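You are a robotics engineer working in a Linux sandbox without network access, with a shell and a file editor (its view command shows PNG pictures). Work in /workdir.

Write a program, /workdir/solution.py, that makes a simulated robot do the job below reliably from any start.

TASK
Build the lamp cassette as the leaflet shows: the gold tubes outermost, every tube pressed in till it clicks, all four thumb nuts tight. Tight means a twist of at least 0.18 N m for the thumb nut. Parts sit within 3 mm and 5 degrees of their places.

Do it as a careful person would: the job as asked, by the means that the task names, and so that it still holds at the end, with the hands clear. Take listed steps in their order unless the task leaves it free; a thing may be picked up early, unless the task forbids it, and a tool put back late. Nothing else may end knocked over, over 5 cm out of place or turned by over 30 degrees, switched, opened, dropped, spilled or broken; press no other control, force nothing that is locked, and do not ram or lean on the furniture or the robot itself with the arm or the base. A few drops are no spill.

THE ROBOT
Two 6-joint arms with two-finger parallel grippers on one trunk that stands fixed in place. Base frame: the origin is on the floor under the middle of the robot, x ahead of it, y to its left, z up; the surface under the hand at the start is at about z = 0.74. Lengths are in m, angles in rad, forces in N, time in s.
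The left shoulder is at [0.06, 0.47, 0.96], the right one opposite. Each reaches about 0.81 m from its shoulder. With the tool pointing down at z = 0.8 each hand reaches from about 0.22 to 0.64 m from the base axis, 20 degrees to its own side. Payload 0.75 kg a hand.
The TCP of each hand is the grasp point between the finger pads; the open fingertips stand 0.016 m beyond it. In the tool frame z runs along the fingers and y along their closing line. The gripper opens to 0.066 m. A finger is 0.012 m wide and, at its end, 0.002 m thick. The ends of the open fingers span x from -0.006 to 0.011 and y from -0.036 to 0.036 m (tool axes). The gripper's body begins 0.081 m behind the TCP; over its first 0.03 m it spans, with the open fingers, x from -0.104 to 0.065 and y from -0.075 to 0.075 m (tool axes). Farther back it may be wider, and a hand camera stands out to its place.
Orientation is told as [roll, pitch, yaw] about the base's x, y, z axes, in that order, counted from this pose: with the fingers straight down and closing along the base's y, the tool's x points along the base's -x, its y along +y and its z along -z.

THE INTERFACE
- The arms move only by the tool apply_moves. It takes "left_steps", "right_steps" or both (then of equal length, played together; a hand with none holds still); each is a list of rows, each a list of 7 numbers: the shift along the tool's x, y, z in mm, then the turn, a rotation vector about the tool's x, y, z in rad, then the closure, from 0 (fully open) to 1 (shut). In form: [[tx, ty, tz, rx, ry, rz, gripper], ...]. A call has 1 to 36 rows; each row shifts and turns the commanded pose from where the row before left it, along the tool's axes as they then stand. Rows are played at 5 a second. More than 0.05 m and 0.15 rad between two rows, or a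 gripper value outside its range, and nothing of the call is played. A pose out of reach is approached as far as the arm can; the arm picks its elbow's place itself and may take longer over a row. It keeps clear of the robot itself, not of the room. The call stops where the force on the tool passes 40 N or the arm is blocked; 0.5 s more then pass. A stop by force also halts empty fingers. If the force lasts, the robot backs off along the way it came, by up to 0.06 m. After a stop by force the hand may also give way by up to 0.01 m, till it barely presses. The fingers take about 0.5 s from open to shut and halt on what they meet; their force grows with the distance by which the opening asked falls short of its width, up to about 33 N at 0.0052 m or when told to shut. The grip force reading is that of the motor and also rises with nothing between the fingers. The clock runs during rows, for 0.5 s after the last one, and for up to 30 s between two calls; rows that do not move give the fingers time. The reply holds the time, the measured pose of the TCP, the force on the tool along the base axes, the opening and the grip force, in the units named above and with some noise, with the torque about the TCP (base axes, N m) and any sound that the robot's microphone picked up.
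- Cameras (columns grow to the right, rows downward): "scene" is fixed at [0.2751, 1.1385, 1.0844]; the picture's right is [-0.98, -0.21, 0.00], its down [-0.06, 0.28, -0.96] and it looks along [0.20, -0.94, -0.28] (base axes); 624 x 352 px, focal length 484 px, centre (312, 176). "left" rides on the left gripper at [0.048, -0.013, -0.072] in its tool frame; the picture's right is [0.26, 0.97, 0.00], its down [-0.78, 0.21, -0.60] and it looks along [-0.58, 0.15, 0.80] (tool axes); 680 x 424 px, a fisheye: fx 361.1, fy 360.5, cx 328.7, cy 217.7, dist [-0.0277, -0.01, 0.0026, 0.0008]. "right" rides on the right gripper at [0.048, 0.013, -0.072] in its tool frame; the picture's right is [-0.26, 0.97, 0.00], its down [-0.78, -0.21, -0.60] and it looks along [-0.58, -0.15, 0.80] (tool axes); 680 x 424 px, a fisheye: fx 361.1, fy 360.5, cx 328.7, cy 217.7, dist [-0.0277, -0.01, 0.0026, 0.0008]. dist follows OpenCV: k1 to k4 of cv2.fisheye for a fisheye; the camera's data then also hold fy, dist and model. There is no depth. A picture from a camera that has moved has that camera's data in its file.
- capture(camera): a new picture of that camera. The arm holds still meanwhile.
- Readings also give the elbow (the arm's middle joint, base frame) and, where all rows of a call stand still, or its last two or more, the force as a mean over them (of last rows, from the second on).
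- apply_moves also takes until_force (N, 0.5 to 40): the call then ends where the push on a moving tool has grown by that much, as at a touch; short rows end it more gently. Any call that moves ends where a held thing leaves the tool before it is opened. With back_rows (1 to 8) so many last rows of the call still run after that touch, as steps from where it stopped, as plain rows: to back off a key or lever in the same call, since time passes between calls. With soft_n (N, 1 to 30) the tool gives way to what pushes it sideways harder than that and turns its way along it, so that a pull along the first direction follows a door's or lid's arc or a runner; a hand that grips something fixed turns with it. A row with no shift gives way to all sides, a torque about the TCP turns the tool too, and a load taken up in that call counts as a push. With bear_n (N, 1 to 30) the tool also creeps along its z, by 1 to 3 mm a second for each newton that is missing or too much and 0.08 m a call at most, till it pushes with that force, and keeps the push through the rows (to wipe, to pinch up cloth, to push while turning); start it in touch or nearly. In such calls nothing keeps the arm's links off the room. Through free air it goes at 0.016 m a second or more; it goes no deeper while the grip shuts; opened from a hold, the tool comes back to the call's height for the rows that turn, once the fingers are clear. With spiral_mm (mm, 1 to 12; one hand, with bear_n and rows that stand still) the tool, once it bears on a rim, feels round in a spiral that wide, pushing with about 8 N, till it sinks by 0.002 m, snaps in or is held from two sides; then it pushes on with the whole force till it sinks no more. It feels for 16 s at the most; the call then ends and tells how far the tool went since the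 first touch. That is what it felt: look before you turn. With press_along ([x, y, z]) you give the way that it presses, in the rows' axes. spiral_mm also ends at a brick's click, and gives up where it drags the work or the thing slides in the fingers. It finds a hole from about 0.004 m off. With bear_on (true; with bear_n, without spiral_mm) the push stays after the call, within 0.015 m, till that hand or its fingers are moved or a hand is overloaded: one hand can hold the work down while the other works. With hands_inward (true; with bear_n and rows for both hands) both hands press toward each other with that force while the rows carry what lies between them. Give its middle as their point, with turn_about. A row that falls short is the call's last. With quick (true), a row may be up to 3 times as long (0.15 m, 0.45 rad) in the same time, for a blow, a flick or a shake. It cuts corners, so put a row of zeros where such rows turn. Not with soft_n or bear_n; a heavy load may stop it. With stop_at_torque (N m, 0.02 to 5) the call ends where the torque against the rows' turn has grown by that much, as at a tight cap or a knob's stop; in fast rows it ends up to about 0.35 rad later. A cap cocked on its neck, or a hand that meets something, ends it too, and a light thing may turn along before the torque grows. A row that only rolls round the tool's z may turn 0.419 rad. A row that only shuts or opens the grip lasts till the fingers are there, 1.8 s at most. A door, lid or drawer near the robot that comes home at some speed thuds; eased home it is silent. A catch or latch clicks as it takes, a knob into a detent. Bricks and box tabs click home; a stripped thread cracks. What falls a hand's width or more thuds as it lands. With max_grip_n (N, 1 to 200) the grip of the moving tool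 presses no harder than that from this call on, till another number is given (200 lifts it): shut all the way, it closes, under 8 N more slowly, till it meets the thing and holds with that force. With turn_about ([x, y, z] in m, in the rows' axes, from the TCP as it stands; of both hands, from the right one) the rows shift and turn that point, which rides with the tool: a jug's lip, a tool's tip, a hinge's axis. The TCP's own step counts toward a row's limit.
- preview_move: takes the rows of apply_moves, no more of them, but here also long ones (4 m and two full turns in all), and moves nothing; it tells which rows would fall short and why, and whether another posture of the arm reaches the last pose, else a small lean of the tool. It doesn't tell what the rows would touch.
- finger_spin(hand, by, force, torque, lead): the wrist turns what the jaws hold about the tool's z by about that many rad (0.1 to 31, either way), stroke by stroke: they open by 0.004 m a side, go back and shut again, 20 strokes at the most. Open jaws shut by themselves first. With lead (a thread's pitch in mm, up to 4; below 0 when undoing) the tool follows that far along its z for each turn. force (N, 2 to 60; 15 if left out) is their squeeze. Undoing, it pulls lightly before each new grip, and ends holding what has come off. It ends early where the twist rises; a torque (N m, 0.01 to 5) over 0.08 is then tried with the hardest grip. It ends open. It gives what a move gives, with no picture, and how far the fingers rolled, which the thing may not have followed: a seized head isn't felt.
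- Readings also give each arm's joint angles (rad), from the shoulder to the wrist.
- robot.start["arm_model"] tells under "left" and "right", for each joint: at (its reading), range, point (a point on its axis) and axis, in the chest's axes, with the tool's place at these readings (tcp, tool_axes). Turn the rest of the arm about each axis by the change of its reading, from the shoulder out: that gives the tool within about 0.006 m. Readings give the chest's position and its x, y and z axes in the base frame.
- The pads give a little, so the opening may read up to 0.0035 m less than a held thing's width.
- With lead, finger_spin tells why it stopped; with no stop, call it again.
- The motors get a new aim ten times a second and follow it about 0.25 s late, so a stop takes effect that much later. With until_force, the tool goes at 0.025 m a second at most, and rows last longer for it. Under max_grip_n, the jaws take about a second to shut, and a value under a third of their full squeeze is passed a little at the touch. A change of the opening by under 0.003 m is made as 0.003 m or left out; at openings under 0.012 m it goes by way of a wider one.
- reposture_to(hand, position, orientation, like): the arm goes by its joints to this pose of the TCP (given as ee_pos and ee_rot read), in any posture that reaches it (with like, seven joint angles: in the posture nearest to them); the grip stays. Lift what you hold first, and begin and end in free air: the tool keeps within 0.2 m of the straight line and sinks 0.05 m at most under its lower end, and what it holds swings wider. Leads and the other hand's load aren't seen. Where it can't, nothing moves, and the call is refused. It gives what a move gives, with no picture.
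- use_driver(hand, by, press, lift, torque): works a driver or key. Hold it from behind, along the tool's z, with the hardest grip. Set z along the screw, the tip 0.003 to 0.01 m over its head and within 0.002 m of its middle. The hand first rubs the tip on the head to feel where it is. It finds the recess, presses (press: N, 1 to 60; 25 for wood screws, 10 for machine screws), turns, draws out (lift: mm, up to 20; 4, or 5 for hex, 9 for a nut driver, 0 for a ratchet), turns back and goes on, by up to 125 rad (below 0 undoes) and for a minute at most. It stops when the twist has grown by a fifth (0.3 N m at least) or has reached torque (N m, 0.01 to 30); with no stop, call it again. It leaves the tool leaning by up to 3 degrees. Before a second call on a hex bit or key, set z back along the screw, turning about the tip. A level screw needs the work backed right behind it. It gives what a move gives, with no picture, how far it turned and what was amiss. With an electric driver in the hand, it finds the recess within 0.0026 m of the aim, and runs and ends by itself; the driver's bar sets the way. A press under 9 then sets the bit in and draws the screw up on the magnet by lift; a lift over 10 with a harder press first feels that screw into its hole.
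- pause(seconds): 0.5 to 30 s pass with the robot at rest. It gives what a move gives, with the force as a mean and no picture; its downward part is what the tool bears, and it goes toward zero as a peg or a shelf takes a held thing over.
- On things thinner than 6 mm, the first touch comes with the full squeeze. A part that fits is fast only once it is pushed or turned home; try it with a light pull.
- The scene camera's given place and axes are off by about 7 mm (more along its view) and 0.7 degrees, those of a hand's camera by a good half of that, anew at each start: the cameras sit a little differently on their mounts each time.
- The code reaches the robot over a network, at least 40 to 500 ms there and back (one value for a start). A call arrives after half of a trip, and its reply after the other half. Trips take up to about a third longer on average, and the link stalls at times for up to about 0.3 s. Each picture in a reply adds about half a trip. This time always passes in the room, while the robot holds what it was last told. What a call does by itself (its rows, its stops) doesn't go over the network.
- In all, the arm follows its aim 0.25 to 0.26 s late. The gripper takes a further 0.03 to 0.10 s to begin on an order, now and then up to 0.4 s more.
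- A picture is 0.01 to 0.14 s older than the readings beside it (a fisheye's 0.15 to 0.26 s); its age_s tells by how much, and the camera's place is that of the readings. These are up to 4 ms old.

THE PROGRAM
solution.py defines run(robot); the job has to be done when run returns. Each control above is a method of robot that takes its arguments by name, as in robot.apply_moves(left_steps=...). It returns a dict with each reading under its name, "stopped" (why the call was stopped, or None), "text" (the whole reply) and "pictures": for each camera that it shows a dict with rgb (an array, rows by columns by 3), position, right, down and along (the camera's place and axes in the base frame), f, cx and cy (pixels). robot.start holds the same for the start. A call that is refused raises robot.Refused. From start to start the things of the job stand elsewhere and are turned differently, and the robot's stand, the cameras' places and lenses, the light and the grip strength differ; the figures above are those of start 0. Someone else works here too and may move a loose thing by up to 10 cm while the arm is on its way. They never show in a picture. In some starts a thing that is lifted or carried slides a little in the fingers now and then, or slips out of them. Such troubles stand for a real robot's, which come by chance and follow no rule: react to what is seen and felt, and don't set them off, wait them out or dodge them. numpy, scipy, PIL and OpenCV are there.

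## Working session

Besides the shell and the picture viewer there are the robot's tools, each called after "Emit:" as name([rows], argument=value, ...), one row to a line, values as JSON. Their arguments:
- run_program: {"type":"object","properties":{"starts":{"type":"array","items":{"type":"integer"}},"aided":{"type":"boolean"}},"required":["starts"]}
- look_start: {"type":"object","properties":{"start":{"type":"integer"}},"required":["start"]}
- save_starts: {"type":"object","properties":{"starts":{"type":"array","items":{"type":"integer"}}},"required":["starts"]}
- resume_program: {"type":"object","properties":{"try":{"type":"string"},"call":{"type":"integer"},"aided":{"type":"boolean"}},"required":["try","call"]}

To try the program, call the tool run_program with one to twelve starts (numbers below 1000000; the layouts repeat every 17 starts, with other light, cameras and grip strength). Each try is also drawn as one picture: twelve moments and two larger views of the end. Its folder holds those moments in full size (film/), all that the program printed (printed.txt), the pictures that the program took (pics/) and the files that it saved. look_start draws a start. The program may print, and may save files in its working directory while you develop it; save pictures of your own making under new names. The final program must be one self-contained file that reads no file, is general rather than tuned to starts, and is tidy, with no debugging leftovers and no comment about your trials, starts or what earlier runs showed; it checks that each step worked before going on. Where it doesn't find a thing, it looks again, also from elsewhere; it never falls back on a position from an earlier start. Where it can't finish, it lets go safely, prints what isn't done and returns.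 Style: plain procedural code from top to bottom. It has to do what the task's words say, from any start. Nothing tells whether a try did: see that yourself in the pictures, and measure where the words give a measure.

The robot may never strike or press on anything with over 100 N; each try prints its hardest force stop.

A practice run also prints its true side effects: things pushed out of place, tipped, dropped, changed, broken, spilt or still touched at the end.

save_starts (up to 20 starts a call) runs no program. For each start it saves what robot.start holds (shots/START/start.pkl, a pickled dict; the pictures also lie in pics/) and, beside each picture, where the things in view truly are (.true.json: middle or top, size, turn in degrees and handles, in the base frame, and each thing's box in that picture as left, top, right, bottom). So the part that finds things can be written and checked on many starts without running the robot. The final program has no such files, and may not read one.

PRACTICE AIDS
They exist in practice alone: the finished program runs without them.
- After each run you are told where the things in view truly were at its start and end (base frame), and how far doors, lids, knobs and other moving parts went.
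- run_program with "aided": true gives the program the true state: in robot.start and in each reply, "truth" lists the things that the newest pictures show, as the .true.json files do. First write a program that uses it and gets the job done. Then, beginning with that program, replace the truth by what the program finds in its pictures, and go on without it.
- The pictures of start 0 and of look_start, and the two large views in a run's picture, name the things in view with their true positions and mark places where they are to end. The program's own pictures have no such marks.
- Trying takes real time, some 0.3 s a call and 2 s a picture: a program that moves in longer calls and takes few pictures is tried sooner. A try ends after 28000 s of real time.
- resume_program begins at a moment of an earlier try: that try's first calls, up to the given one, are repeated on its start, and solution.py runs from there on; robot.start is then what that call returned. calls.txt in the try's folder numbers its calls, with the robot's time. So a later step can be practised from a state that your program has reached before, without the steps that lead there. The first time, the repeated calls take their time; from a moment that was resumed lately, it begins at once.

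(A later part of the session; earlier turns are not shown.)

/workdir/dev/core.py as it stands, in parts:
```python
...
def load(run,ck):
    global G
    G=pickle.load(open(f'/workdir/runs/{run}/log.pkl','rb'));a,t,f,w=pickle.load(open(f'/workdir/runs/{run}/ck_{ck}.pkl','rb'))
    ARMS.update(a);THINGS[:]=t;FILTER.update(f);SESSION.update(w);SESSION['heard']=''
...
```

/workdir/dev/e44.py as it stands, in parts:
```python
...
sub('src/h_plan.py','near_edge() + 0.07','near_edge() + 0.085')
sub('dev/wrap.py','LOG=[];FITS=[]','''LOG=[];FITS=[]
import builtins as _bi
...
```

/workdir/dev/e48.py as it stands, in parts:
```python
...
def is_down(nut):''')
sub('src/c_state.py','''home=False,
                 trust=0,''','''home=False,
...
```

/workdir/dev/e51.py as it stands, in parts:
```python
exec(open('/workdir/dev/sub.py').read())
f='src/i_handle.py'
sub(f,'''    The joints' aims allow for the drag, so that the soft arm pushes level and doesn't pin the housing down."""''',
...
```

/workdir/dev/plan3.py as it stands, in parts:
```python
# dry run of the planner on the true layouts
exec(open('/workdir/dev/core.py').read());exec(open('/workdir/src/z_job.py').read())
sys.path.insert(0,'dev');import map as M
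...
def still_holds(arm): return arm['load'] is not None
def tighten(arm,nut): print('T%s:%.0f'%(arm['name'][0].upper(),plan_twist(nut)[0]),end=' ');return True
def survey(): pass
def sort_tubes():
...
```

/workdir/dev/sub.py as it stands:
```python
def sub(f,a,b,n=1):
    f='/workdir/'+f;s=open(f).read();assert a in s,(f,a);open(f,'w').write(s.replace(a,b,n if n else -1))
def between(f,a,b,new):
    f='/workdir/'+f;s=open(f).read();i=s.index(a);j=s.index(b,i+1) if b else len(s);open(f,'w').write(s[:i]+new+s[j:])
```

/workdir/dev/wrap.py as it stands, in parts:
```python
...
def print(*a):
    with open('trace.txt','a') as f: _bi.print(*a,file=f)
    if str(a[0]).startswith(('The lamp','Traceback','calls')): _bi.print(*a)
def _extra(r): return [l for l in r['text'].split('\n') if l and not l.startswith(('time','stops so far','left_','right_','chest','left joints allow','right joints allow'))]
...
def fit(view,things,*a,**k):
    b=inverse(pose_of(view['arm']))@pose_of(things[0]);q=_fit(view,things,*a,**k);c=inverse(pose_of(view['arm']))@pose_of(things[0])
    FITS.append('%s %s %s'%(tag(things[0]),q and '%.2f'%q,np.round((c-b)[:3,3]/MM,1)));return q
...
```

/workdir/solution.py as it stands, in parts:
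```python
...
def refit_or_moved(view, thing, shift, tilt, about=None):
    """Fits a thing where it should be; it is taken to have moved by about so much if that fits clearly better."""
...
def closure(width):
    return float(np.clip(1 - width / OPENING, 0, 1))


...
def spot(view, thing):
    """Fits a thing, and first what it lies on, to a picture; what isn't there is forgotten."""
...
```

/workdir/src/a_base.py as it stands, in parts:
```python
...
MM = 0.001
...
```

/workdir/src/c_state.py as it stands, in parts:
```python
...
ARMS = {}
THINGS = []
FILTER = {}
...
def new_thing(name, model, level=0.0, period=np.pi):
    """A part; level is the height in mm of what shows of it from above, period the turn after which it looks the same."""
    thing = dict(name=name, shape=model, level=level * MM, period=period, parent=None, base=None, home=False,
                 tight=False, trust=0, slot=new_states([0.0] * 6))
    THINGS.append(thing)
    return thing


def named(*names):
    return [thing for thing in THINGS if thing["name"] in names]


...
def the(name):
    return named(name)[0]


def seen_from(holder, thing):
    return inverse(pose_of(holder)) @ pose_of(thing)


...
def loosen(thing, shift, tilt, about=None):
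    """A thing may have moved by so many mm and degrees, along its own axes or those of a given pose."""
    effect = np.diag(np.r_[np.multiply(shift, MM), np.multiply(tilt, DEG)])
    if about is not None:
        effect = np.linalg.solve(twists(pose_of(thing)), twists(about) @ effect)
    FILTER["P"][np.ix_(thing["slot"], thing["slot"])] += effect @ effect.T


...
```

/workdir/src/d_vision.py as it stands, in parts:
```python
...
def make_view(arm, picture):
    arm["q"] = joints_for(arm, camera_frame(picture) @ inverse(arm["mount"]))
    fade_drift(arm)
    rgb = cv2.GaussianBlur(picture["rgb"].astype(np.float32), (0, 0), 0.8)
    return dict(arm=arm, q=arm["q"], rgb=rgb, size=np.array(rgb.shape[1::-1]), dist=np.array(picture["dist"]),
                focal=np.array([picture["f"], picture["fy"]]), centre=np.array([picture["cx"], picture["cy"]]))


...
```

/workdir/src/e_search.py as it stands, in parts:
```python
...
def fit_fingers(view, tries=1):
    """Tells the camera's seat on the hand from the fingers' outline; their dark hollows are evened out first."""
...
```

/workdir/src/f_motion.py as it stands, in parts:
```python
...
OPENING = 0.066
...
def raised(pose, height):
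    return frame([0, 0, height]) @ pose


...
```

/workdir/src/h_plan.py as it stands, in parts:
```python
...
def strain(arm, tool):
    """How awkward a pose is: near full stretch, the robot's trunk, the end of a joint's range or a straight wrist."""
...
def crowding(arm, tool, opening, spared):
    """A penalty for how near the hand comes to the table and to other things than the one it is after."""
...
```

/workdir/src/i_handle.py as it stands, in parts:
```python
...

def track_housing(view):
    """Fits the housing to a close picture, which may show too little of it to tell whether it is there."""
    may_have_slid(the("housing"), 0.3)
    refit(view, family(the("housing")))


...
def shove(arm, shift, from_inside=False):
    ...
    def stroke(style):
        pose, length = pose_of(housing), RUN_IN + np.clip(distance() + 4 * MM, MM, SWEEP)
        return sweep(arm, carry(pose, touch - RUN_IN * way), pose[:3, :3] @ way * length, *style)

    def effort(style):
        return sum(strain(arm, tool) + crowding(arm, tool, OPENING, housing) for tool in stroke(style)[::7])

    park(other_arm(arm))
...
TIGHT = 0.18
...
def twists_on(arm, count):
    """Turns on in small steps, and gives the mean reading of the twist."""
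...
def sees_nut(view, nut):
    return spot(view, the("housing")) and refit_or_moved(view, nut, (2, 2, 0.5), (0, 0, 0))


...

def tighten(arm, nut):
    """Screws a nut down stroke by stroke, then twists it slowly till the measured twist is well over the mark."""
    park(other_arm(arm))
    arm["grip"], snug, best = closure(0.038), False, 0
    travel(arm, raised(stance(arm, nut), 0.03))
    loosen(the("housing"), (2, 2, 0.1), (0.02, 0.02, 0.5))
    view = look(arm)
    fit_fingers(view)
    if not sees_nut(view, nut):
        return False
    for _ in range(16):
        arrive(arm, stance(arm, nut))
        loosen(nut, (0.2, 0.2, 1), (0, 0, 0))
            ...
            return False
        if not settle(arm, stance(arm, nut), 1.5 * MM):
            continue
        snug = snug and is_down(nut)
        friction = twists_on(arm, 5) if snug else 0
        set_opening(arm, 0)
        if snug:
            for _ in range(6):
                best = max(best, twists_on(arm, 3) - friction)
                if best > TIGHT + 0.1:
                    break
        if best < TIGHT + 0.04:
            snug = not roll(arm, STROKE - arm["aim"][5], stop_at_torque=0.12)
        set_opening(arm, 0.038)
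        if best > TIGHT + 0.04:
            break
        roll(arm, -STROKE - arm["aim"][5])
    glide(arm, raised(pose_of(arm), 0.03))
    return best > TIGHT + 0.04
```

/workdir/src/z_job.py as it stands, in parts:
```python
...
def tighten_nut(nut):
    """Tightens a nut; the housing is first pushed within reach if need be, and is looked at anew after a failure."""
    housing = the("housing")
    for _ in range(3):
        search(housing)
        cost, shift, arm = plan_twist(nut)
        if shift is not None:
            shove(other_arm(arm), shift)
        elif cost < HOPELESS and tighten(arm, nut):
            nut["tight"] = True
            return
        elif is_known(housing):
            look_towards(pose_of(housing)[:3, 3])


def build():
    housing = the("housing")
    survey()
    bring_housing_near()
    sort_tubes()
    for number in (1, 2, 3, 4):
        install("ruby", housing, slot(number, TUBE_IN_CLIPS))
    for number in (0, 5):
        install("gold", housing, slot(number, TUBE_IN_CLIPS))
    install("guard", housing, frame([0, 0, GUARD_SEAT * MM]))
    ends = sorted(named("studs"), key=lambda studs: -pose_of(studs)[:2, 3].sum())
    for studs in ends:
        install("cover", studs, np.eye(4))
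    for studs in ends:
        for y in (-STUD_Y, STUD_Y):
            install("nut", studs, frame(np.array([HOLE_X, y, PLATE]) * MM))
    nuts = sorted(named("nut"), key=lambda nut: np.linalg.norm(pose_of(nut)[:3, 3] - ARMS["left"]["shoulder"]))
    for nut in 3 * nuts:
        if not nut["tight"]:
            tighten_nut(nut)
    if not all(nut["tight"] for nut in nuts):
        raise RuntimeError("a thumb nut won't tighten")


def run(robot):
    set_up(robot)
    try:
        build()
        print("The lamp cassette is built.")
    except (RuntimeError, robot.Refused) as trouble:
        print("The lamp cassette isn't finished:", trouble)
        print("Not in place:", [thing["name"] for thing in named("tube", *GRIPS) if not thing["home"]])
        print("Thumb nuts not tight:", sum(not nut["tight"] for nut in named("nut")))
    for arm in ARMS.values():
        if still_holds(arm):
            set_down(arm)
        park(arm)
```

```bash
cd /workdir; python3 - <<'EOF'
exec(open('/workdir/dev/sub.py').read())
sub('src/i_handle.py','''        return sum(strain(arm, tool) + crowding(arm, tool, OPENING, housing) for tool in stroke(style)[::7])
''','''        return sum(strain(arm, tool) + crowding(arm, raised(tool, -0.01), OPENING, housing) for tool in stroke(style)[::7])
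''')
EOF
cat dev/core.py | head -8; cat > dev/n1.py <<'EOF'
exec(open('/workdir/dev/core.py').read())
run=sys.argv[1];G=pickle.load(open(f'runs/{run}/log.pkl','rb'))
for i in map(int,sys.argv[3:]):
    a,t,f,w=pickle.load(open(f'runs/{run}/ck_{sys.argv[2]}.pkl','rb'));ARMS.update(a);THINGS[:]=t;FILTER.update(f)
    e=G[i];cam=e[2][1]['camera'];arm=ARMS[cam];arm['width']=e[1][cam+'_grip_width'];nut=THINGS[10]
    loosen(the("housing"), (2, 2, 0.1), (0.02, 0.02, 0.5));v=make_view(arm,e[1]['pictures'][cam]);fit_fingers(v)
    print(i,sees_nut(v,nut),fit(v,[nut]),seen_from(nut['parent'],nut)[:3,3]/MM,seen_from(arm,nut)[:3,3]/MM)
EOF
python3 dev/n1.py 046_start131 17 1215 1219 1223 1227 1231
```

```text
import glob,pickle,sys,os,time
for _f in sorted(glob.glob('/workdir/src/[a-y]_*.py')): exec(compile(open(_f).read(),_f,'exec'))
np.set_printoptions(precision=2,suppress=True,linewidth=200)
def reset(start):
    ARMS.clear();THINGS.clear();FILTER.update(x=np.zeros(0),P=np.zeros((0,0)))
    for h in HANDS: set_up_arm(start,h)
def pics(run):
    L=pickle.load(open(f'/workdir/runs/{run}/log.pkl','rb'));out=[];last=L[0][1]Traceback (most recent call last):
  File "/workdir/dev/n1.py", line 5, in <module>
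    e=G[i];cam=e[2][1]['camera'];arm=ARMS[cam];arm['width']=e[1][cam+'_grip_width'];nut=THINGS[10]
                                                            ~~~~^^^^^^^^^^^^^^^^^^^
KeyError: 'left_grip_width'
```

```bash
cd /workdir; sed -i "s/arm\['width'\]=e\[1\]\[cam+'_grip_width'\]/arm['width']=G[i-1][1][cam+'_grip_width']/" dev/n1.py; python3 dev/n1.py 046_start131 17 1215 1219 1223 1227 1231; grep -h -E "^   <.*nut[0-9]+ 0\.[0-6]" runs/046_*/trace.txt | grep -v "finger.*housing0 0.6[0-9].*nut10" | wc -l; for s in 117 120 127 130 135 137 139 140 145 146 147; do sed -n '/tighten_nut/,$p' runs/046_start$s/trace.txt | grep -o -E "(housing0|nut[0-9]+) 0\.[0-9]+" | awk '{k=substr($1,1,3); if(!(k in m)||$2<m[k])m[k]=$2} END{printf "%s/%s ", m["hou"], m["nut"]}'; done
```

```text
1215 True 0.9133202569083245 [14.54 79.5   8.14] [-2.82 -4.17 51.  ]
1219 True 0.9073103807669944 [14.44 78.73  7.78] [-1.13  0.64 50.09]
1223 True 0.90907554131474 [14.36 78.89  7.64] [ 0.51 -0.87 49.69]
1227 True 0.9083659383611319 [14.43 78.95  7.55] [-1.17 -0.56 51.42]
1231 True 0.9148080544042596 [14.43 78.78  7.72] [ 0.48 -0.87 49.4 ]
19
0.70/0.85 0.68/0.84 0.67/0.85 0.70/0.72 0.12/0.86 0.71/0.85 0.68/0.85 0.33/0.85 0.71/0.86 0.75/0.85 0.08/0.77 
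```

```bash
cd /workdir; for d in runs/04[456]_*; do sed -n '/tighten_nut/,$p' $d/trace.txt | grep -E "^   <" | grep -v cradle | grep -E "nut[0-9]+ " | sed -E 's/^   <([0-9]+)> (finger [^|]*\| )?housing0 ([0-9.None]+) (\[[^]]*\]).*/\3 \1 \4/' | sort -n | head -1 | sed "s|^|${d#runs/} |"; done | sort -k2,2n | head -12; for d in runs/04[456]_*; do sed -n '/tighten_nut/,$p' $d/trace.txt | grep -E "tighten False" | head -1 | sed "s|^|${d#runs/} |"; done
```

```text
045_start135 0.61 983 [-0.3 -0.1  0.1]
046_start135 0.61 1046 [0.1 0.  0.5]
046_start147 0.62 1160 [-0.2 -0.2 -0.2]
046_start131 0.63 1219 [-0.2  1.1 -0.6]
044_start123 0.64 1672 [-0.3 -0.  -0.2]
046_start140 0.66 1159 [ 0.2 -0.1 -0. ]
046_start127 0.67 1389 [ 0.1 -0.2  0.2]
045_start137 0.68 1393 [ 0.1 -0.1  0.1]
046_start120 0.68 1281 [-0.2 -0.2 -0.2]
044_start117 0.69 1092 [-0.   0.  -0.1]
044_start127 0.69 1217 [ 0.3 -0.2 -0.2]
044_start132 0.69 914 [0.1 0.2 0.3]
046_start131 [1215 t=1434] tighten False (array([12.32, 80.15,  6.86]), ([0.349, 0.266, 0.803], 50.0, 0))
```

```bash
cd /workdir; cat > dev/e52.py <<'EOF'
exec(open('/workdir/dev/sub.py').read())
f='src/i_handle.py'
sub(f,'''    return spot(view, the("housing")) and refit_or_moved(view, nut, (2, 2, 0.5), (0, 0, 0))
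''','''    track_housing(view)
    return refit_or_moved(view, nut, (2, 2, 0.5), (0, 0, 0))
''')
sub(f,'''def tighten(arm, nut):
''','''def is_tight(nut):
    return nut["twist"] > TIGHT + 0.04


def tighten(arm, nut):
''')
sub(f,'''    arm["grip"], snug, best = closure(0.038), False, 0
''','''    arm["grip"], snug = closure(0.038), False
''')
sub(f,'''                best = max(best, twists_on(arm, 3) - friction)
                if best > TIGHT + 0.1:
                    break
        if best < TIGHT + 0.04:
''','''                nut["twist"] = max(nut["twist"], twists_on(arm, 3) - friction)
                if nut["twist"] > TIGHT + 0.1:
                    break
        if not is_tight(nut):
''')
sub(f,'''        if best > TIGHT + 0.04:
            break
''','''        if is_tight(nut):
            break
''')
sub(f,'''    return best > TIGHT + 0.04
''','''    return is_tight(nut)
''')
sub('src/c_state.py','tight=False, ','twist=0.0, ')
f='src/z_job.py'
sub(f,'''            nut["tight"] = True
''','')
sub(f,'''        if not nut["tight"]:
''','''        if not is_tight(nut):
''')
sub(f,'''    if not all(nut["tight"] for nut in nuts):
''','''    if not all(is_tight(nut) for nut in nuts):
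''')
sub(f,'''        print("Thumb nuts not tight:", sum(not nut["tight"] for nut in named("nut")))
''','''        print("Thumb nuts not tight:", sum(not is_tight(nut) for nut in named("nut")))
    print("Twists of the thumb nuts in N m:", ", ".join("%.2f" % nut["twist"] for nut in named("nut")))
''')
sub('dev/wrap.py',"('The lamp',","('The lamp','Twists',")
sub('dev/plan3.py',"end=' ');return True\ndef survey","end=' ');nut['twist']=0.3;return True\ndef survey")
EOF
python3 dev/e52.py; python3 dev/n1.py 046_start131 17 1215 1219 1223; OMP_NUM_THREADS=1 python3 dev/plan3.py - 1 2 158 | cut -c1-420; cp -r src src_bak6; cat src/[a-z]_*.py > solution.py; python3 -m py_compile solution.py; python3 -m pyflakes solution.py 2>&1 | head; awk 'length>130' solution.py | wc -l; grep -n -i -E "truth|open\(|pickle|debug|start [0-9]|trial" solution.py; wc solution.py
```

```text
1215 True 0.9133211060741437 [14.54 79.48  8.15] [-2.81 -4.18 50.99]
1219 True 0.9071089657734122 [14.44 78.72  7.79] [-1.14  0.64 50.09]
1223 True 0.909074497002393 [14.37 78.87  7.65] [ 0.5  -0.87 49.7 ]
1 e244: [shove l 74 -> [0.37 0.18]] rL:0/0/11 rL:0/0/11 rL:0/0/11 rL:0/-5/11 gL:0/0/11 gL:0/0/11 gR:21/25/38 [shove l 165 -> [0.41 0.02]] cL:11/-5/52 [shove r 75 -> [0.39 0.09]] cR:3/15/52 nL:6/25/25 nL:1/-10/25 nL:1/-10/25 nL:1/-10/25 TL:0 TL:0 TL:0 [shove r 105 -> [0.37 0.19]] TL:0  6s
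2 e213: [aside [ 0.27 -0.33]] [shove l 45 -> [0.36 0.11]] rL:0/0/11 rL:0/0/11 rL:0/-5/11 rL:0/-5/11 gL:0/0/11 gL:0/0/11 gR:12/10/11 [shove l 105 -> [0.36 0.01]] cL:10/-25/52 cR:0/0/52 nR:2/-10/25 nL:1/-10/25 nL:2/-15/25 nL:2/-15/25 TL:0 TL:1 TR:0 [shove l 45 -> [ 0.36 -0.04]] TR:0  7s
158 e301: [shove l 15 -> [0.52 0.06]] [aside [0.41 0.54]] [aside [0.36 0.59]] [shove l 90 -> [0.44 0.09]] rL:0/0/11 rL:0/0/11 rL:0/0/11 rL:0/5/11 gL:0/0/11 gL:3/10/11 gR:14/15/38 [shove l 75 -> [0.41 0.02]] cL:17/-25/52 [shove r 75 -> [0.44 0.09]] cR:23/5/52 [shove l 105 -> [ 0.4 -0. ]] nL:28/30/25 [shove r 105 -> [0.44 0.09]] nL:3/15/25 nL:0/-5/25 nL:1/-10/25 TL:0 TL:0 
python3.13: No module named pyflakes
2
 1865 10484 81720 solution.py
Traceback (most recent call last):
  File "/workdir/dev/plan3.py", line 54, in <module>
    try: build()
         ~~~~~^^
  File "<string>", line 143, in build
  File "<string>", line 121, in tighten_nut
  File "/workdir/src/g_survey.py", line 68, in look_towards
    return look_out(arm, outlook(arm, np.arctan2(way[1], way[0]) * side_of(arm), radius, 0.28))
  File "/workdir/src/g_survey.py", line 31, in look_out
    park(other_arm(arm))
    ~~~~^^^^^^^^^^^^^^^^
  File "/workdir/src/g_survey.py", line 26, in park
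    follow(arm, way_to(arm, tool))
    ~~~~~~^^^^^^^^^^^^^^^^^^^^^^^^
  File "/workdir/src/f_motion.py", line 70, in follow
    return play(arm, aims_along(arm, goals), 1, pace, **options)
  File "/workdir/src/f_motion.py", line 47, in play
    reply = note(SESSION["robot"].apply_moves(**{arm["name"] + "_steps": rows[start:start + 36]}, **options))
                 ^^^^^^^^^^^^^^^^^^^^^^^^^^^^
AttributeError: 'R' object has no attribute 'apply_moves'
```

```bash
cd /workdir; sed -i 's/^def survey(): pass/def survey(): pass\ndef look_towards(p): pass/' dev/plan3.py; md5sum solution.py; tail -18 solution.py
```

```text
a5308dc085dbecb904812d3b7dc7ba12  solution.py
    if not all(is_tight(nut) for nut in nuts):
        raise RuntimeError("a thumb nut won't tighten")


def run(robot):
    set_up(robot)
    try:
        build()
        print("The lamp cassette is built.")
    except (RuntimeError, robot.Refused) as trouble:
        print("The lamp cassette isn't finished:", trouble)
        print("Not in place:", [thing["name"] for thing in named("tube", *GRIPS) if not thing["home"]])
        print("Thumb nuts not tight:", sum(not is_tight(nut) for nut in named("nut")))
    print("Twists of the thumb nuts in N m:", ", ".join("%.2f" % nut["twist"] for nut in named("nut")))
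    for arm in ARMS.values():
        if still_holds(arm):
            set_down(arm)
        park(arm)
```

Emit:
run_program(starts=[200,201,202,203,204,205,206,207,208,209,210,211], aided=false)

```text
start 200: the program ran to its end; ended at 1601 s after 1327 calls; force stops 0; side effects: none; picture: runs/049_start200/film.png
truly, at the start (base frame, m): cassette housing middle [0.482, 0.03, 0.771], turned -85.0 degrees; wire guard middle [0.494, -0.241, 0.753], turned 108.0 degrees; end cover middle [0.485, 0.525, 0.75], turned 91.0 degrees; end cover middle [0.497, -0.45, 0.75], turned -81.0 degrees; gold quartz tube middle [0.411, 0.304, 0.761], turned -91.0 degrees; ruby quartz tube middle [0.377, 0.304, 0.761], turned -91.0 degrees; ruby quartz tube middle [0.445, 0.304, 0.761], turned -91.0 degrees; ruby quartz tube middle [0.547, 0.303, 0.761], turned -91.0 degrees; ruby quartz tube middle [0.479, 0.303, 0.761], turned -91.0 degrees; gold quartz tube middle [0.513, 0.303, 0.761], turned -91.0 degrees; thumb nut middle [0.285, 0.311, 0.749], turned -177.0 degrees; thumb nut middle [0.306, -0.037, 0.749], turned -64.0 degrees; thumb nut middle [0.313, 0.223, 0.749], turned -160.0 degrees; thumb nut middle [0.297, 0.403, 0.749], turned 164.0 degrees; lamp cradle middle [0.463, 0.303, 0.749], turned -91.0 degrees
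truly, at the end (base frame, m): cassette housing middle [0.386, -0.024, 0.771], turned -82.0 degrees; wire guard middle [0.387, -0.023, 0.793], turned -82.0 degrees; end cover middle [0.373, 0.072, 0.795], turned 98.0 degrees; end cover middle [0.4, -0.121, 0.795], turned -82.0 degrees; gold quartz tube middle [0.302, -0.036, 0.768], turned -82.0 degrees; ruby quartz tube middle [0.437, -0.016, 0.768], turned 98.0 degrees; ruby quartz tube middle [0.336, -0.031, 0.768], turned -82.0 degrees; ruby quartz tube middle [0.403, -0.021, 0.768], turned -82.0 degrees; ruby quartz tube middle [0.369, -0.026, 0.768], turned -82.0 degrees; gold quartz tube middle [0.47, -0.012, 0.768], turned -82.0 degrees; thumb nut middle [0.291, 0.074, 0.797], turned 141.0 degrees; thumb nut middle [0.322, -0.144, 0.797], turned 179.0 degrees; thumb nut middle [0.45, 0.097, 0.797], turned -174.0 degrees; thumb nut middle [0.481, -0.121, 0.797], turned -161.0 degrees; lamp cradle middle [0.462, 0.304, 0.749], turned -91.0 degrees
The lamp cassette is built.
Twists of the thumb nuts in N m: 0.38, 0.32, 0.31, 0.29

start 201: the program ran to its end; ended at 1891 s after 1309 calls; force stops 1, the hardest at 40 N; side effects: none; picture: runs/049_start201/film.png
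truly, at the start (base frame, m): cassette housing middle [0.516, 0.086, 0.771], turned -1.0 degrees; wire guard middle [0.483, -0.145, 0.753], turned -87.0 degrees; end cover middle [0.483, 0.612, 0.75], turned -40.0 degrees; end cover middle [0.63, -0.368, 0.75], turned -111.0 degrees; gold quartz tube middle [0.487, 0.346, 0.761], turned -90.0 degrees; ruby quartz tube middle [0.453, 0.346, 0.761], turned -90.0 degrees; ruby quartz tube middle [0.521, 0.346, 0.761], turned -90.0 degrees; ruby quartz tube middle [0.623, 0.347, 0.761], turned -90.0 degrees; ruby quartz tube middle [0.555, 0.346, 0.761], turned -90.0 degrees; gold quartz tube middle [0.589, 0.346, 0.761], turned -90.0 degrees; thumb nut middle [0.391, 0.473, 0.749], turned -104.0 degrees; thumb nut middle [0.389, 0.425, 0.749], turned 4.0 degrees; thumb nut middle [0.357, 0.142, 0.749], turned -77.0 degrees; thumb nut middle [0.35, 0.215, 0.749], turned 82.0 degrees; lamp cradle middle [0.539, 0.346, 0.749], turned -90.0 degrees; cassette leaflet middle [0.759, -0.024, 0.873], turned -90.0 degrees
truly, at the end (base frame, m): cassette housing middle [0.435, -0.114, 0.771], turned 3.0 degrees; wire guard middle [0.436, -0.113, 0.793], turned -177.0 degrees; end cover middle [0.532, -0.11, 0.795], turned 3.0 degrees; end cover middle [0.339, -0.119, 0.795], turned -177.0 degrees; gold quartz tube middle [0.439, -0.198, 0.768], turned 3.0 degrees; ruby quartz tube middle [0.436, -0.131, 0.768], turned 3.0 degrees; ruby quartz tube middle [0.435, -0.097, 0.768], turned 3.0 degrees; ruby quartz tube middle [0.433, -0.063, 0.768], turned 3.0 degrees; ruby quartz tube middle [0.438, -0.164, 0.768], turned 3.0 degrees; gold quartz tube middle [0.431, -0.029, 0.768], turned 3.0 degrees; thumb nut middle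 [0.329, -0.199, 0.797], turned -178.0 degrees; thumb nut middle [0.322, -0.039, 0.797], turned -39.0 degrees; thumb nut middle [0.541, -0.028, 0.797], turned 131.0 degrees; thumb nut middle [0.549, -0.188, 0.797], turned 120.0 degrees; lamp cradle middle [0.535, 0.347, 0.749], turned -90.0 degrees
The lamp cassette is built.
Twists of the thumb nuts in N m: 0.36, 0.34, 0.41, 0.41

start 202: the program ran to its end; ended at 1996 s after 1233 calls; force stops 0; side effects: none; picture: runs/049_start202/film.png
truly, at the start (base frame, m): cassette housing middle [0.325, 0.153, 0.771], turned 179.0 degrees; wire guard middle [0.407, -0.073, 0.753], turned 84.0 degrees; end cover middle [0.426, 0.629, 0.75], turned -66.0 degrees; end cover middle [0.363, -0.325, 0.75], turned -157.0 degrees; gold quartz tube middle [0.33, 0.402, 0.761], turned -84.0 degrees; ruby quartz tube middle [0.296, 0.398, 0.761], turned -84.0 degrees; ruby quartz tube middle [0.364, 0.406, 0.761], turned -84.0 degrees; ruby quartz tube middle [0.465, 0.417, 0.761], turned -84.0 degrees; ruby quartz tube middle [0.398, 0.409, 0.761], turned -84.0 degrees; gold quartz tube middle [0.432, 0.413, 0.761], turned -84.0 degrees; thumb nut middle [0.21, 0.402, 0.749], turned -114.0 degrees; thumb nut middle [0.23, 0.48, 0.749], turned -161.0 degrees; thumb nut middle [0.51, 0.266, 0.749], turned -135.0 degrees; thumb nut middle [0.203, 0.315, 0.749], turned 39.0 degrees; lamp cradle middle [0.383, 0.408, 0.749], turned -84.0 degrees; cassette leaflet middle [0.662, 0.065, 0.873], turned -95.0 degrees
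truly, at the end (base frame, m): cassette housing middle [0.352, -0.018, 0.771], turned -178.0 degrees; wire guard middle [0.353, -0.018, 0.793], turned -178.0 degrees; end cover middle [0.451, -0.016, 0.795], turned 1.0 degrees; end cover middle [0.255, -0.022, 0.795], turned -179.0 degrees; gold quartz tube middle [0.35, 0.067, 0.768], turned 2.0 degrees; ruby quartz tube middle [0.351, 0.033, 0.768], turned 2.0 degrees; ruby quartz tube middle [0.352, -0.001, 0.768], turned 2.0 degrees; ruby quartz tube middle [0.354, -0.069, 0.768], turned 2.0 degrees; ruby quartz tube middle [0.353, -0.035, 0.768], turned 2.0 degrees; gold quartz tube middle [0.355, -0.103, 0.768], turned 2.0 degrees; thumb nut middle [0.24, 0.059, 0.797], turned 180.0 degrees; thumb nut middle [0.46, 0.065, 0.797], turned 59.0 degrees; thumb nut middle [0.465, -0.095, 0.797], turned -138.0 degrees; thumb nut middle [0.245, -0.101, 0.797], turned -137.0 degrees; lamp cradle middle [0.382, 0.408, 0.749], turned -84.0 degrees
The lamp cassette is built.
Twists of the thumb nuts in N m: 0.29, 0.50, 0.32, 0.41

start 203: the program ran to its end; ended at 1797 s after 1178 calls; force stops 0; side effects: none; picture: runs/049_start203/film.png
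truly, at the start (base frame, m): cassette housing middle [0.399, 0.074, 0.771], turned -1.0 degrees; wire guard middle [0.446, -0.159, 0.753], turned -83.0 degrees; end cover middle [0.454, 0.577, 0.75], turned 7.0 degrees; end cover middle [0.43, -0.389, 0.75], turned -128.0 degrees; gold quartz tube middle [0.379, 0.324, 0.761], turned -96.0 degrees; ruby quartz tube middle [0.345, 0.327, 0.761], turned -96.0 degrees; ruby quartz tube middle [0.413, 0.321, 0.761], turned -96.0 degrees; ruby quartz tube middle [0.514, 0.311, 0.761], turned -96.0 degrees; ruby quartz tube middle [0.447, 0.318, 0.761], turned -96.0 degrees; gold quartz tube middle [0.481, 0.314, 0.761], turned -96.0 degrees; thumb nut middle [0.266, 0.442, 0.749], turned -104.0 degrees; thumb nut middle [0.376, 0.578, 0.749], turned -103.0 degrees; thumb nut middle [0.267, 0.494, 0.749], turned 154.0 degrees; thumb nut middle [0.247, 0.254, 0.749], turned 47.0 degrees; lamp cradle middle [0.431, 0.319, 0.749], turned -96.0 degrees; cassette leaflet middle [0.697, 0.222, 0.873], turned -87.0 degrees
truly, at the end (base frame, m): cassette housing middle [0.368, -0.016, 0.771], turned -1.0 degrees; wire guard middle [0.368, -0.015, 0.793], turned -1.0 degrees; end cover middle [0.271, -0.015, 0.795], turned 179.0 degrees; end cover middle [0.465, -0.018, 0.795], turned -1.0 degrees; gold quartz tube middle [0.37, 0.069, 0.768], turned -1.0 degrees; ruby quartz tube middle [0.369, 0.035, 0.768], turned -1.0 degrees; ruby quartz tube middle [0.369, 0.001, 0.768], turned -1.0 degrees; ruby quartz tube middle [0.368, -0.033, 0.768], turned -1.0 degrees; ruby quartz tube middle [0.367, -0.067, 0.768], turned -1.0 degrees; gold quartz tube middle [0.367, -0.101, 0.768], turned -1.0 degrees; thumb nut middle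 [0.257, -0.094, 0.797], turned -138.0 degrees; thumb nut middle [0.477, -0.098, 0.797], turned 80.0 degrees; thumb nut middle [0.26, 0.066, 0.797], turned 70.0 degrees; thumb nut middle [0.48, 0.062, 0.797], turned 91.0 degrees; lamp cradle middle [0.429, 0.32, 0.749], turned -96.0 degrees
The lamp cassette is built.
Twists of the thumb nuts in N m: 0.38, 0.32, 0.36, 0.38

start 204: the program ran to its end; ended at 1536 s after 1229 calls; force stops 0; side effects: none; picture: runs/049_start204/film.png
truly, at the start (base frame, m): cassette housing middle [0.486, 0.05, 0.771], turned 180.0 degrees; wire guard middle [0.435, -0.2, 0.753], turned -107.0 degrees; end cover middle [0.608, 0.547, 0.75], turned 36.0 degrees; end cover middle [0.589, -0.47, 0.75], turned 101.0 degrees; gold quartz tube middle [0.411, 0.292, 0.761], turned -94.0 degrees; ruby quartz tube middle [0.377, 0.295, 0.761], turned -94.0 degrees; ruby quartz tube middle [0.445, 0.29, 0.761], turned -94.0 degrees; ruby quartz tube middle [0.546, 0.283, 0.761], turned -94.0 degrees; ruby quartz tube middle [0.478, 0.288, 0.761], turned -94.0 degrees; gold quartz tube middle [0.512, 0.286, 0.761], turned -94.0 degrees; thumb nut middle [0.324, 0.428, 0.749], turned -133.0 degrees; thumb nut middle [0.308, 0.189, 0.749], turned 96.0 degrees; thumb nut middle [0.285, 0.055, 0.749], turned -25.0 degrees; thumb nut middle [0.302, 0.271, 0.749], turned 18.0 degrees; lamp cradle middle [0.463, 0.289, 0.749], turned -94.0 degrees
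truly, at the end (base frame, m): cassette housing middle [0.373, -0.031, 0.771], turned -179.0 degrees; wire guard middle [0.373, -0.03, 0.793], turned -179.0 degrees; end cover middle [0.472, -0.028, 0.795], turned 1.0 degrees; end cover middle [0.275, -0.033, 0.795], turned -179.0 degrees; gold quartz tube middle [0.372, 0.054, 0.768], turned 1.0 degrees; ruby quartz tube middle [0.374, -0.048, 0.768], turned 1.0 degrees; ruby quartz tube middle [0.373, -0.014, 0.768], turned 1.0 degrees; ruby quartz tube middle [0.374, -0.082, 0.768], turned 1.0 degrees; ruby quartz tube middle [0.372, 0.02, 0.768], turned 1.0 degrees; gold quartz tube middle [0.375, -0.116, 0.768], turned 1.0 degrees; thumb nut middle [0.265, -0.113, 0.797], turned -166.0 degrees; thumb nut middle [0.485, -0.109, 0.797], turned 38.0 degrees; thumb nut middle [0.262, 0.047, 0.797], turned 67.0 degrees; thumb nut middle [0.482, 0.051, 0.797], turned 67.0 degrees; lamp cradle middle [0.461, 0.29, 0.749], turned -94.0 degrees
The lamp cassette is built.
Twists of the thumb nuts in N m: 0.44, 0.32, 0.39, 0.35

start 205: the program ran to its end; ended at 1809 s after 1351 calls; force stops 0; side effects: none; picture: runs/049_start205/film.png
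truly, at the start (base frame, m): cassette housing middle [0.537, 0.098, 0.771], turned -94.0 degrees; wire guard middle [0.512, -0.146, 0.753], turned -91.0 degrees; end cover middle [0.484, 0.607, 0.75], turned -144.0 degrees; end cover middle [0.53, -0.351, 0.75], turned 91.0 degrees; gold quartz tube middle [0.493, 0.355, 0.761], turned -90.0 degrees; ruby quartz tube middle [0.459, 0.355, 0.761], turned -90.0 degrees; ruby quartz tube middle [0.527, 0.355, 0.761], turned -90.0 degrees; ruby quartz tube middle [0.629, 0.355, 0.761], turned -90.0 degrees; ruby quartz tube middle [0.561, 0.355, 0.761], turned -90.0 degrees; gold quartz tube middle [0.595, 0.355, 0.761], turned -90.0 degrees; thumb nut middle [0.404, 0.406, 0.749], turned -73.0 degrees; thumb nut middle [0.343, 0.35, 0.749], turned 100.0 degrees; thumb nut middle [0.398, 0.298, 0.749], turned 5.0 degrees; thumb nut middle [0.362, 0.188, 0.749], turned 47.0 degrees; lamp cradle middle [0.545, 0.355, 0.749], turned -90.0 degrees
truly, at the end (base frame, m): cassette housing middle [0.417, -0.007, 0.771], turned -92.0 degrees; wire guard middle [0.417, -0.006, 0.793], turned -92.0 degrees; end cover middle [0.421, 0.09, 0.795], turned 88.0 degrees; end cover middle [0.415, -0.105, 0.795], turned -92.0 degrees; gold quartz tube middle [0.502, -0.01, 0.768], turned -92.0 degrees; ruby quartz tube middle [0.468, -0.008, 0.768], turned -92.0 degrees; ruby quartz tube middle [0.434, -0.007, 0.768], turned -92.0 degrees; ruby quartz tube middle [0.367, -0.005, 0.768], turned -92.0 degrees; ruby quartz tube middle [0.401, -0.006, 0.768], turned -92.0 degrees; gold quartz tube middle [0.333, -0.003, 0.768], turned -92.0 degrees; thumb nut middle [0.342, 0.107, 0.797], turned -126.0 degrees; thumb nut middle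 [0.502, 0.1, 0.797], turned -124.0 degrees; thumb nut middle [0.333, -0.113, 0.797], turned -145.0 degrees; lamp cradle middle [0.542, 0.355, 0.749], turned -90.0 degrees
The lamp cassette is built.
Twists of the thumb nuts in N m: 0.33, 0.35, 0.34, 0.33

start 206: the program ran to its end; ended at 2112 s after 1470 calls; force stops 0; side effects: none; picture: runs/049_start206/film.png
truly, at the start (base frame, m): cassette housing middle [0.433, 0.06, 0.771], turned -92.0 degrees; wire guard middle [0.491, -0.219, 0.753], turned -90.0 degrees; end cover middle [0.497, 0.533, 0.75], turned 87.0 degrees; end cover middle [0.364, -0.375, 0.75], turned -83.0 degrees; gold quartz tube middle [0.396, 0.311, 0.761], turned -89.0 degrees; ruby quartz tube middle [0.362, 0.31, 0.761], turned -89.0 degrees; ruby quartz tube middle [0.43, 0.311, 0.761], turned -89.0 degrees; ruby quartz tube middle [0.532, 0.313, 0.761], turned -89.0 degrees; ruby quartz tube middle [0.464, 0.312, 0.761], turned -89.0 degrees; gold quartz tube middle [0.498, 0.312, 0.761], turned -89.0 degrees; thumb nut middle [0.246, 0.365, 0.749], turned 153.0 degrees; thumb nut middle [0.248, 0.17, 0.749], turned -133.0 degrees; thumb nut middle [0.404, 0.446, 0.749], turned 170.0 degrees; thumb nut middle [0.265, 0.254, 0.749], turned 79.0 degrees; lamp cradle middle [0.449, 0.311, 0.749], turned -89.0 degrees; cassette leaflet middle [0.74, 0.038, 0.873], turned -85.0 degrees
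truly, at the end (base frame, m): cassette housing middle [0.365, 0.06, 0.771], turned -91.0 degrees; wire guard middle [0.365, 0.061, 0.793], turned -91.0 degrees; end cover middle [0.366, 0.158, 0.795], turned 89.0 degrees; end cover middle [0.364, -0.037, 0.795], turned -91.0 degrees; gold quartz tube middle [0.45, 0.059, 0.768], turned 89.0 degrees; ruby quartz tube middle [0.416, 0.06, 0.768], turned 89.0 degrees; ruby quartz tube middle [0.314, 0.061, 0.768], turned -91.0 degrees; ruby quartz tube middle [0.382, 0.06, 0.768], turned -91.0 degrees; ruby quartz tube middle [0.348, 0.06, 0.768], turned -91.0 degrees; gold quartz tube middle [0.28, 0.061, 0.768], turned 89.0 degrees; thumb nut middle [0.444, -0.051, 0.797], turned -144.0 degrees; thumb nut middle [0.284, -0.049, 0.797], turned -56.0 degrees; thumb nut middle [0.446, 0.169, 0.797], turned 116.0 degrees; thumb nut middle [0.286, 0.171, 0.797], turned 73.0 degrees; lamp cradle middle [0.446, 0.312, 0.749], turned -89.0 degrees
The lamp cassette is built.
Twists of the thumb nuts in N m: 0.28, 0.31, 0.31, 0.30

start 207: the program ran to its end; ended at 2025 s after 1522 calls; force stops 0; side effects: none; picture: runs/049_start207/film.png
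truly, at the start (base frame, m): cassette housing middle [0.46, 0.1, 0.771], turned -90.0 degrees; wire guard middle [0.534, -0.183, 0.753], turned 8.0 degrees; end cover middle [0.529, 0.506, 0.75], turned -93.0 degrees; end cover middle [0.387, -0.359, 0.75], turned 87.0 degrees; gold quartz tube middle [0.413, 0.354, 0.761], turned -90.0 degrees; ruby quartz tube middle [0.379, 0.354, 0.761], turned -90.0 degrees; ruby quartz tube middle [0.447, 0.354, 0.761], turned -90.0 degrees; ruby quartz tube middle [0.549, 0.353, 0.761], turned -90.0 degrees; ruby quartz tube middle [0.481, 0.354, 0.761], turned -90.0 degrees; gold quartz tube middle [0.515, 0.353, 0.761], turned -90.0 degrees; thumb nut middle [0.309, 0.302, 0.749], turned -147.0 degrees; thumb nut middle [0.366, 0.566, 0.749], turned -167.0 degrees; thumb nut middle [0.366, 0.493, 0.749], turned 148.0 degrees; thumb nut middle [0.637, 0.094, 0.749], turned -39.0 degrees; lamp cradle middle [0.465, 0.354, 0.749], turned -90.0 degrees
truly, at the end (base frame, m): cassette housing middle [0.38, 0.001, 0.771], turned -89.0 degrees; wire guard middle [0.379, 0.001, 0.793], turned 91.0 degrees; end cover middle [0.379, 0.098, 0.795], turned 91.0 degrees; end cover middle [0.382, -0.098, 0.795], turned -89.0 degrees; gold quartz tube middle [0.465, 0.002, 0.768], turned -89.0 degrees; ruby quartz tube middle [0.431, 0.002, 0.768], turned -89.0 degrees; ruby quartz tube middle [0.329, 0.0, 0.768], turned 91.0 degrees; ruby quartz tube middle [0.397, 0.001, 0.768], turned -89.0 degrees; ruby quartz tube middle [0.363, 0.001, 0.768], turned -89.0 degrees; gold quartz tube middle [0.295, 0.0, 0.768], turned -89.0 degrees; thumb nut middle [0.302, -0.11, 0.797], turned -100.0 degrees; thumb nut middle [0.459, 0.112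, 0.797], turned 127.0 degrees; thumb nut middle [0.299, 0.11, 0.797], turned 84.0 degrees; thumb nut middle [0.462, -0.108, 0.797], turned -46.0 degrees; lamp cradle middle [0.46, 0.354, 0.749], turned -90.0 degrees
The lamp cassette is built.
Twists of the thumb nuts in N m: 0.43, 0.44, 0.43, 0.35

start 208: the program ran to its end; ended at 1935 s after 1165 calls; force stops 0; side effects: none; picture: runs/049_start208/film.png
truly, at the start (base frame, m): cassette housing middle [0.503, 0.149, 0.771], turned 80.0 degrees; wire guard middle [0.635, -0.137, 0.753], turned -178.0 degrees; end cover middle [0.504, 0.552, 0.75], turned -92.0 degrees; end cover middle [0.497, -0.248, 0.75], turned -3.0 degrees; gold quartz tube middle [0.493, 0.405, 0.761], turned -90.0 degrees; ruby quartz tube middle [0.459, 0.405, 0.761], turned -90.0 degrees; ruby quartz tube middle [0.527, 0.405, 0.761], turned -90.0 degrees; ruby quartz tube middle [0.629, 0.405, 0.761], turned -90.0 degrees; ruby quartz tube middle [0.561, 0.405, 0.761], turned -90.0 degrees; gold quartz tube middle [0.595, 0.405, 0.761], turned -90.0 degrees; thumb nut middle [0.344, 0.512, 0.749], turned -133.0 degrees; thumb nut middle [0.566, 0.669, 0.749], turned -100.0 degrees; thumb nut middle [0.378, 0.363, 0.749], turned 151.0 degrees; thumb nut middle [0.476, 0.633, 0.749], turned -112.0 degrees; lamp cradle middle [0.545, 0.405, 0.749], turned -90.0 degrees
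truly, at the end (base frame, m): cassette housing middle [0.405, 0.011, 0.771], turned 82.0 degrees; wire guard middle [0.405, 0.012, 0.793], turned -98.0 degrees; end cover middle [0.418, 0.107, 0.795], turned 82.0 degrees; end cover middle [0.392, -0.087, 0.795], turned -98.0 degrees; gold quartz tube middle [0.49, 0.0, 0.768], turned -98.0 degrees; ruby quartz tube middle [0.456, 0.004, 0.768], turned -98.0 degrees; ruby quartz tube middle [0.422, 0.009, 0.768], turned -98.0 degrees; ruby quartz tube middle [0.355, 0.018, 0.768], turned -98.0 degrees; ruby quartz tube middle [0.389, 0.013, 0.768], turned -98.0 degrees; gold quartz tube middle [0.321, 0.023, 0.768], turned -98.0 degrees; thumb nut middle [0.47, -0.109, 0.797], turned 33.0 degrees; thumb nut middle [0.341, 0.131, 0.797], turned -165.0 degrees; thumb nut middle [0.311, -0.087, 0.797], turned -48.0 degrees; thumb nut middle [0.5, 0.109, 0.797], turned 175.0 degrees; lamp cradle middle [0.543, 0.405, 0.749], turned -90.0 degrees
The lamp cassette is built.
Twists of the thumb nuts in N m: 0.34, 0.49, 0.44, 0.34

start 209: the program ran to its end; ended at 2162 s after 1641 calls; force stops 0; side effects: none; picture: runs/049_start209/film.png
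truly, at the start (base frame, m): cassette housing middle [0.443, 0.047, 0.771], turned -85.0 degrees; wire guard middle [0.437, -0.186, 0.753], turned -90.0 degrees; end cover middle [0.346, 0.548, 0.75], turned 77.0 degrees; end cover middle [0.382, -0.434, 0.75], turned -60.0 degrees; gold quartz tube middle [0.387, 0.323, 0.761], turned -85.0 degrees; ruby quartz tube middle [0.354, 0.32, 0.761], turned -85.0 degrees; ruby quartz tube middle [0.421, 0.325, 0.761], turned -85.0 degrees; ruby quartz tube middle [0.523, 0.334, 0.761], turned -85.0 degrees; ruby quartz tube middle [0.455, 0.328, 0.761], turned -85.0 degrees; gold quartz tube middle [0.489, 0.331, 0.761], turned -85.0 degrees; thumb nut middle [0.597, 0.343, 0.749], turned 3.0 degrees; thumb nut middle [0.245, 0.406, 0.749], turned -158.0 degrees; thumb nut middle [0.259, 0.202, 0.749], turned 56.0 degrees; thumb nut middle [0.265, 0.043, 0.749], turned -96.0 degrees; lamp cradle middle [0.44, 0.327, 0.749], turned -85.0 degrees; cassette leaflet middle [0.742, 0.038, 0.873], turned -100.0 degrees
truly, at the end (base frame, m): cassette housing middle [0.365, 0.026, 0.771], turned -83.0 degrees; wire guard middle [0.365, 0.026, 0.793], turned -83.0 degrees; end cover middle [0.353, 0.122, 0.795], turned 97.0 degrees; end cover middle [0.376, -0.072, 0.795], turned -83.0 degrees; gold quartz tube middle [0.449, 0.036, 0.768], turned 97.0 degrees; ruby quartz tube middle [0.416, 0.032, 0.768], turned 97.0 degrees; ruby quartz tube middle [0.314, 0.02, 0.768], turned -83.0 degrees; ruby quartz tube middle [0.382, 0.028, 0.768], turned -83.0 degrees; ruby quartz tube middle [0.348, 0.024, 0.768], turned -83.0 degrees; gold quartz tube middle [0.281, 0.016, 0.768], turned -83.0 degrees; thumb nut middle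 [0.299, -0.093, 0.797], turned -12.0 degrees; thumb nut middle [0.458, -0.074, 0.797], turned -90.0 degrees; thumb nut middle [0.431, 0.145, 0.797], turned 69.0 degrees; thumb nut middle [0.272, 0.125, 0.797], turned 22.0 degrees; lamp cradle middle [0.437, 0.328, 0.749], turned -86.0 degrees
The lamp cassette is built.
Twists of the thumb nuts in N m: 0.31, 0.31, 0.34, 0.30

start 210: the program ran to its end; ended at 1526 s after 1298 calls; force stops 0; side effects: none; picture: runs/049_start210/film.png
truly, at the start (base frame, m): cassette housing middle [0.485, 0.032, 0.771], turned -97.0 degrees; wire guard middle [0.426, -0.242, 0.753], turned -90.0 degrees; end cover middle [0.47, 0.455, 0.75], turned -90.0 degrees; end cover middle [0.578, -0.425, 0.75], turned 102.0 degrees; gold quartz tube middle [0.457, 0.296, 0.761], turned -85.0 degrees; ruby quartz tube middle [0.423, 0.293, 0.761], turned -85.0 degrees; ruby quartz tube middle [0.491, 0.299, 0.761], turned -85.0 degrees; ruby quartz tube middle [0.592, 0.308, 0.761], turned -85.0 degrees; ruby quartz tube middle [0.524, 0.302, 0.761], turned -85.0 degrees; gold quartz tube middle [0.558, 0.305, 0.761], turned -85.0 degrees; thumb nut middle [0.312, 0.127, 0.749], turned -133.0 degrees; thumb nut middle [0.317, 0.348, 0.749], turned -23.0 degrees; thumb nut middle [0.32, 0.436, 0.749], turned 122.0 degrees; thumb nut middle [0.351, 0.262, 0.749], turned -92.0 degrees; lamp cradle middle [0.509, 0.301, 0.749], turned -85.0 degrees; cassette leaflet middle [0.797, 0.046, 0.873], turned -107.0 degrees
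truly, at the end (base frame, m): cassette housing middle [0.377, 0.048, 0.771], turned -94.0 degrees; wire guard middle [0.377, 0.048, 0.793], turned 85.0 degrees; end cover middle [0.385, 0.145, 0.795], turned 86.0 degrees; end cover middle [0.37, -0.049, 0.795], turned -95.0 degrees; gold quartz tube middle [0.292, 0.055, 0.768], turned -94.0 degrees; ruby quartz tube middle [0.36, 0.049, 0.768], turned -94.0 degrees; ruby quartz tube middle [0.428, 0.044, 0.768], turned -94.0 degrees; ruby quartz tube middle [0.326, 0.052, 0.768], turned -94.0 degrees; ruby quartz tube middle [0.394, 0.047, 0.768], turned -94.0 degrees; gold quartz tube middle [0.461, 0.042, 0.768], turned -94.0 degrees; thumb nut middle [0.305, 0.164, 0.797], turned -26.0 degrees; thumb nut middle [0.288, -0.055, 0.797], turned 43.0 degrees; thumb nut middle [0.448, -0.068, 0.797], turned 153.0 degrees; thumb nut middle [0.465, 0.152, 0.797], turned -110.0 degrees; lamp cradle middle [0.506, 0.301, 0.749], turned -85.0 degrees
The lamp cassette is built.
Twists of the thumb nuts in N m: 0.33, 0.39, 0.33, 0.33

start 211: the program ran to its end; ended at 1847 s after 1391 calls; force stops 0; side effects: none; picture: runs/049_start211/film.png
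truly, at the start (base frame, m): cassette housing middle [0.443, 0.106, 0.771], turned -88.0 degrees; wire guard middle [0.433, -0.142, 0.753], turned -95.0 degrees; end cover middle [0.488, 0.612, 0.75], turned 83.0 degrees; end cover middle [0.363, -0.366, 0.75], turned -74.0 degrees; gold quartz tube middle [0.378, 0.398, 0.761], turned -95.0 degrees; ruby quartz tube middle [0.345, 0.401, 0.761], turned -95.0 degrees; ruby quartz tube middle [0.412, 0.395, 0.761], turned -95.0 degrees; ruby quartz tube middle [0.514, 0.387, 0.761], turned -95.0 degrees; ruby quartz tube middle [0.446, 0.393, 0.761], turned -95.0 degrees; gold quartz tube middle [0.48, 0.39, 0.761], turned -95.0 degrees; thumb nut middle [0.259, 0.123, 0.749], turned 16.0 degrees; thumb nut middle [0.667, 0.391, 0.749], turned -84.0 degrees; thumb nut middle [0.247, 0.489, 0.749], turned 69.0 degrees; thumb nut middle [0.26, 0.246, 0.749], turned 142.0 degrees; lamp cradle middle [0.431, 0.394, 0.749], turned -95.0 degrees; cassette leaflet middle [0.739, 0.101, 0.873], turned -83.0 degrees
truly, at the end (base frame, m): cassette housing middle [0.366, 0.014, 0.771], turned -85.0 degrees; wire guard middle [0.366, 0.014, 0.793], turned 95.0 degrees; end cover middle [0.356, 0.11, 0.795], turned 95.0 degrees; end cover middle [0.375, -0.085, 0.795], turned -85.0 degrees; gold quartz tube middle [0.451, 0.022, 0.768], turned -85.0 degrees; ruby quartz tube middle [0.417, 0.019, 0.768], turned -85.0 degrees; ruby quartz tube middle [0.383, 0.015, 0.768], turned -85.0 degrees; ruby quartz tube middle [0.349, 0.012, 0.768], turned -84.0 degrees; ruby quartz tube middle [0.316, 0.009, 0.768], turned -85.0 degrees; gold quartz tube middle [0.282, 0.006, 0.768], turned -84.0 degrees; thumb nut middle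 [0.436, 0.131, 0.797], turned 111.0 degrees; thumb nut middle [0.456, -0.088, 0.797], turned -149.0 degrees; thumb nut middle [0.297, -0.103, 0.797], turned 138.0 degrees; thumb nut middle [0.276, 0.116, 0.797], turned 125.0 degrees; lamp cradle middle [0.428, 0.394, 0.749], turned -95.0 degrees
The lamp cassette is built.
Twists of the thumb nuts in N m: 0.39, 0.45, 0.50, 0.41
```

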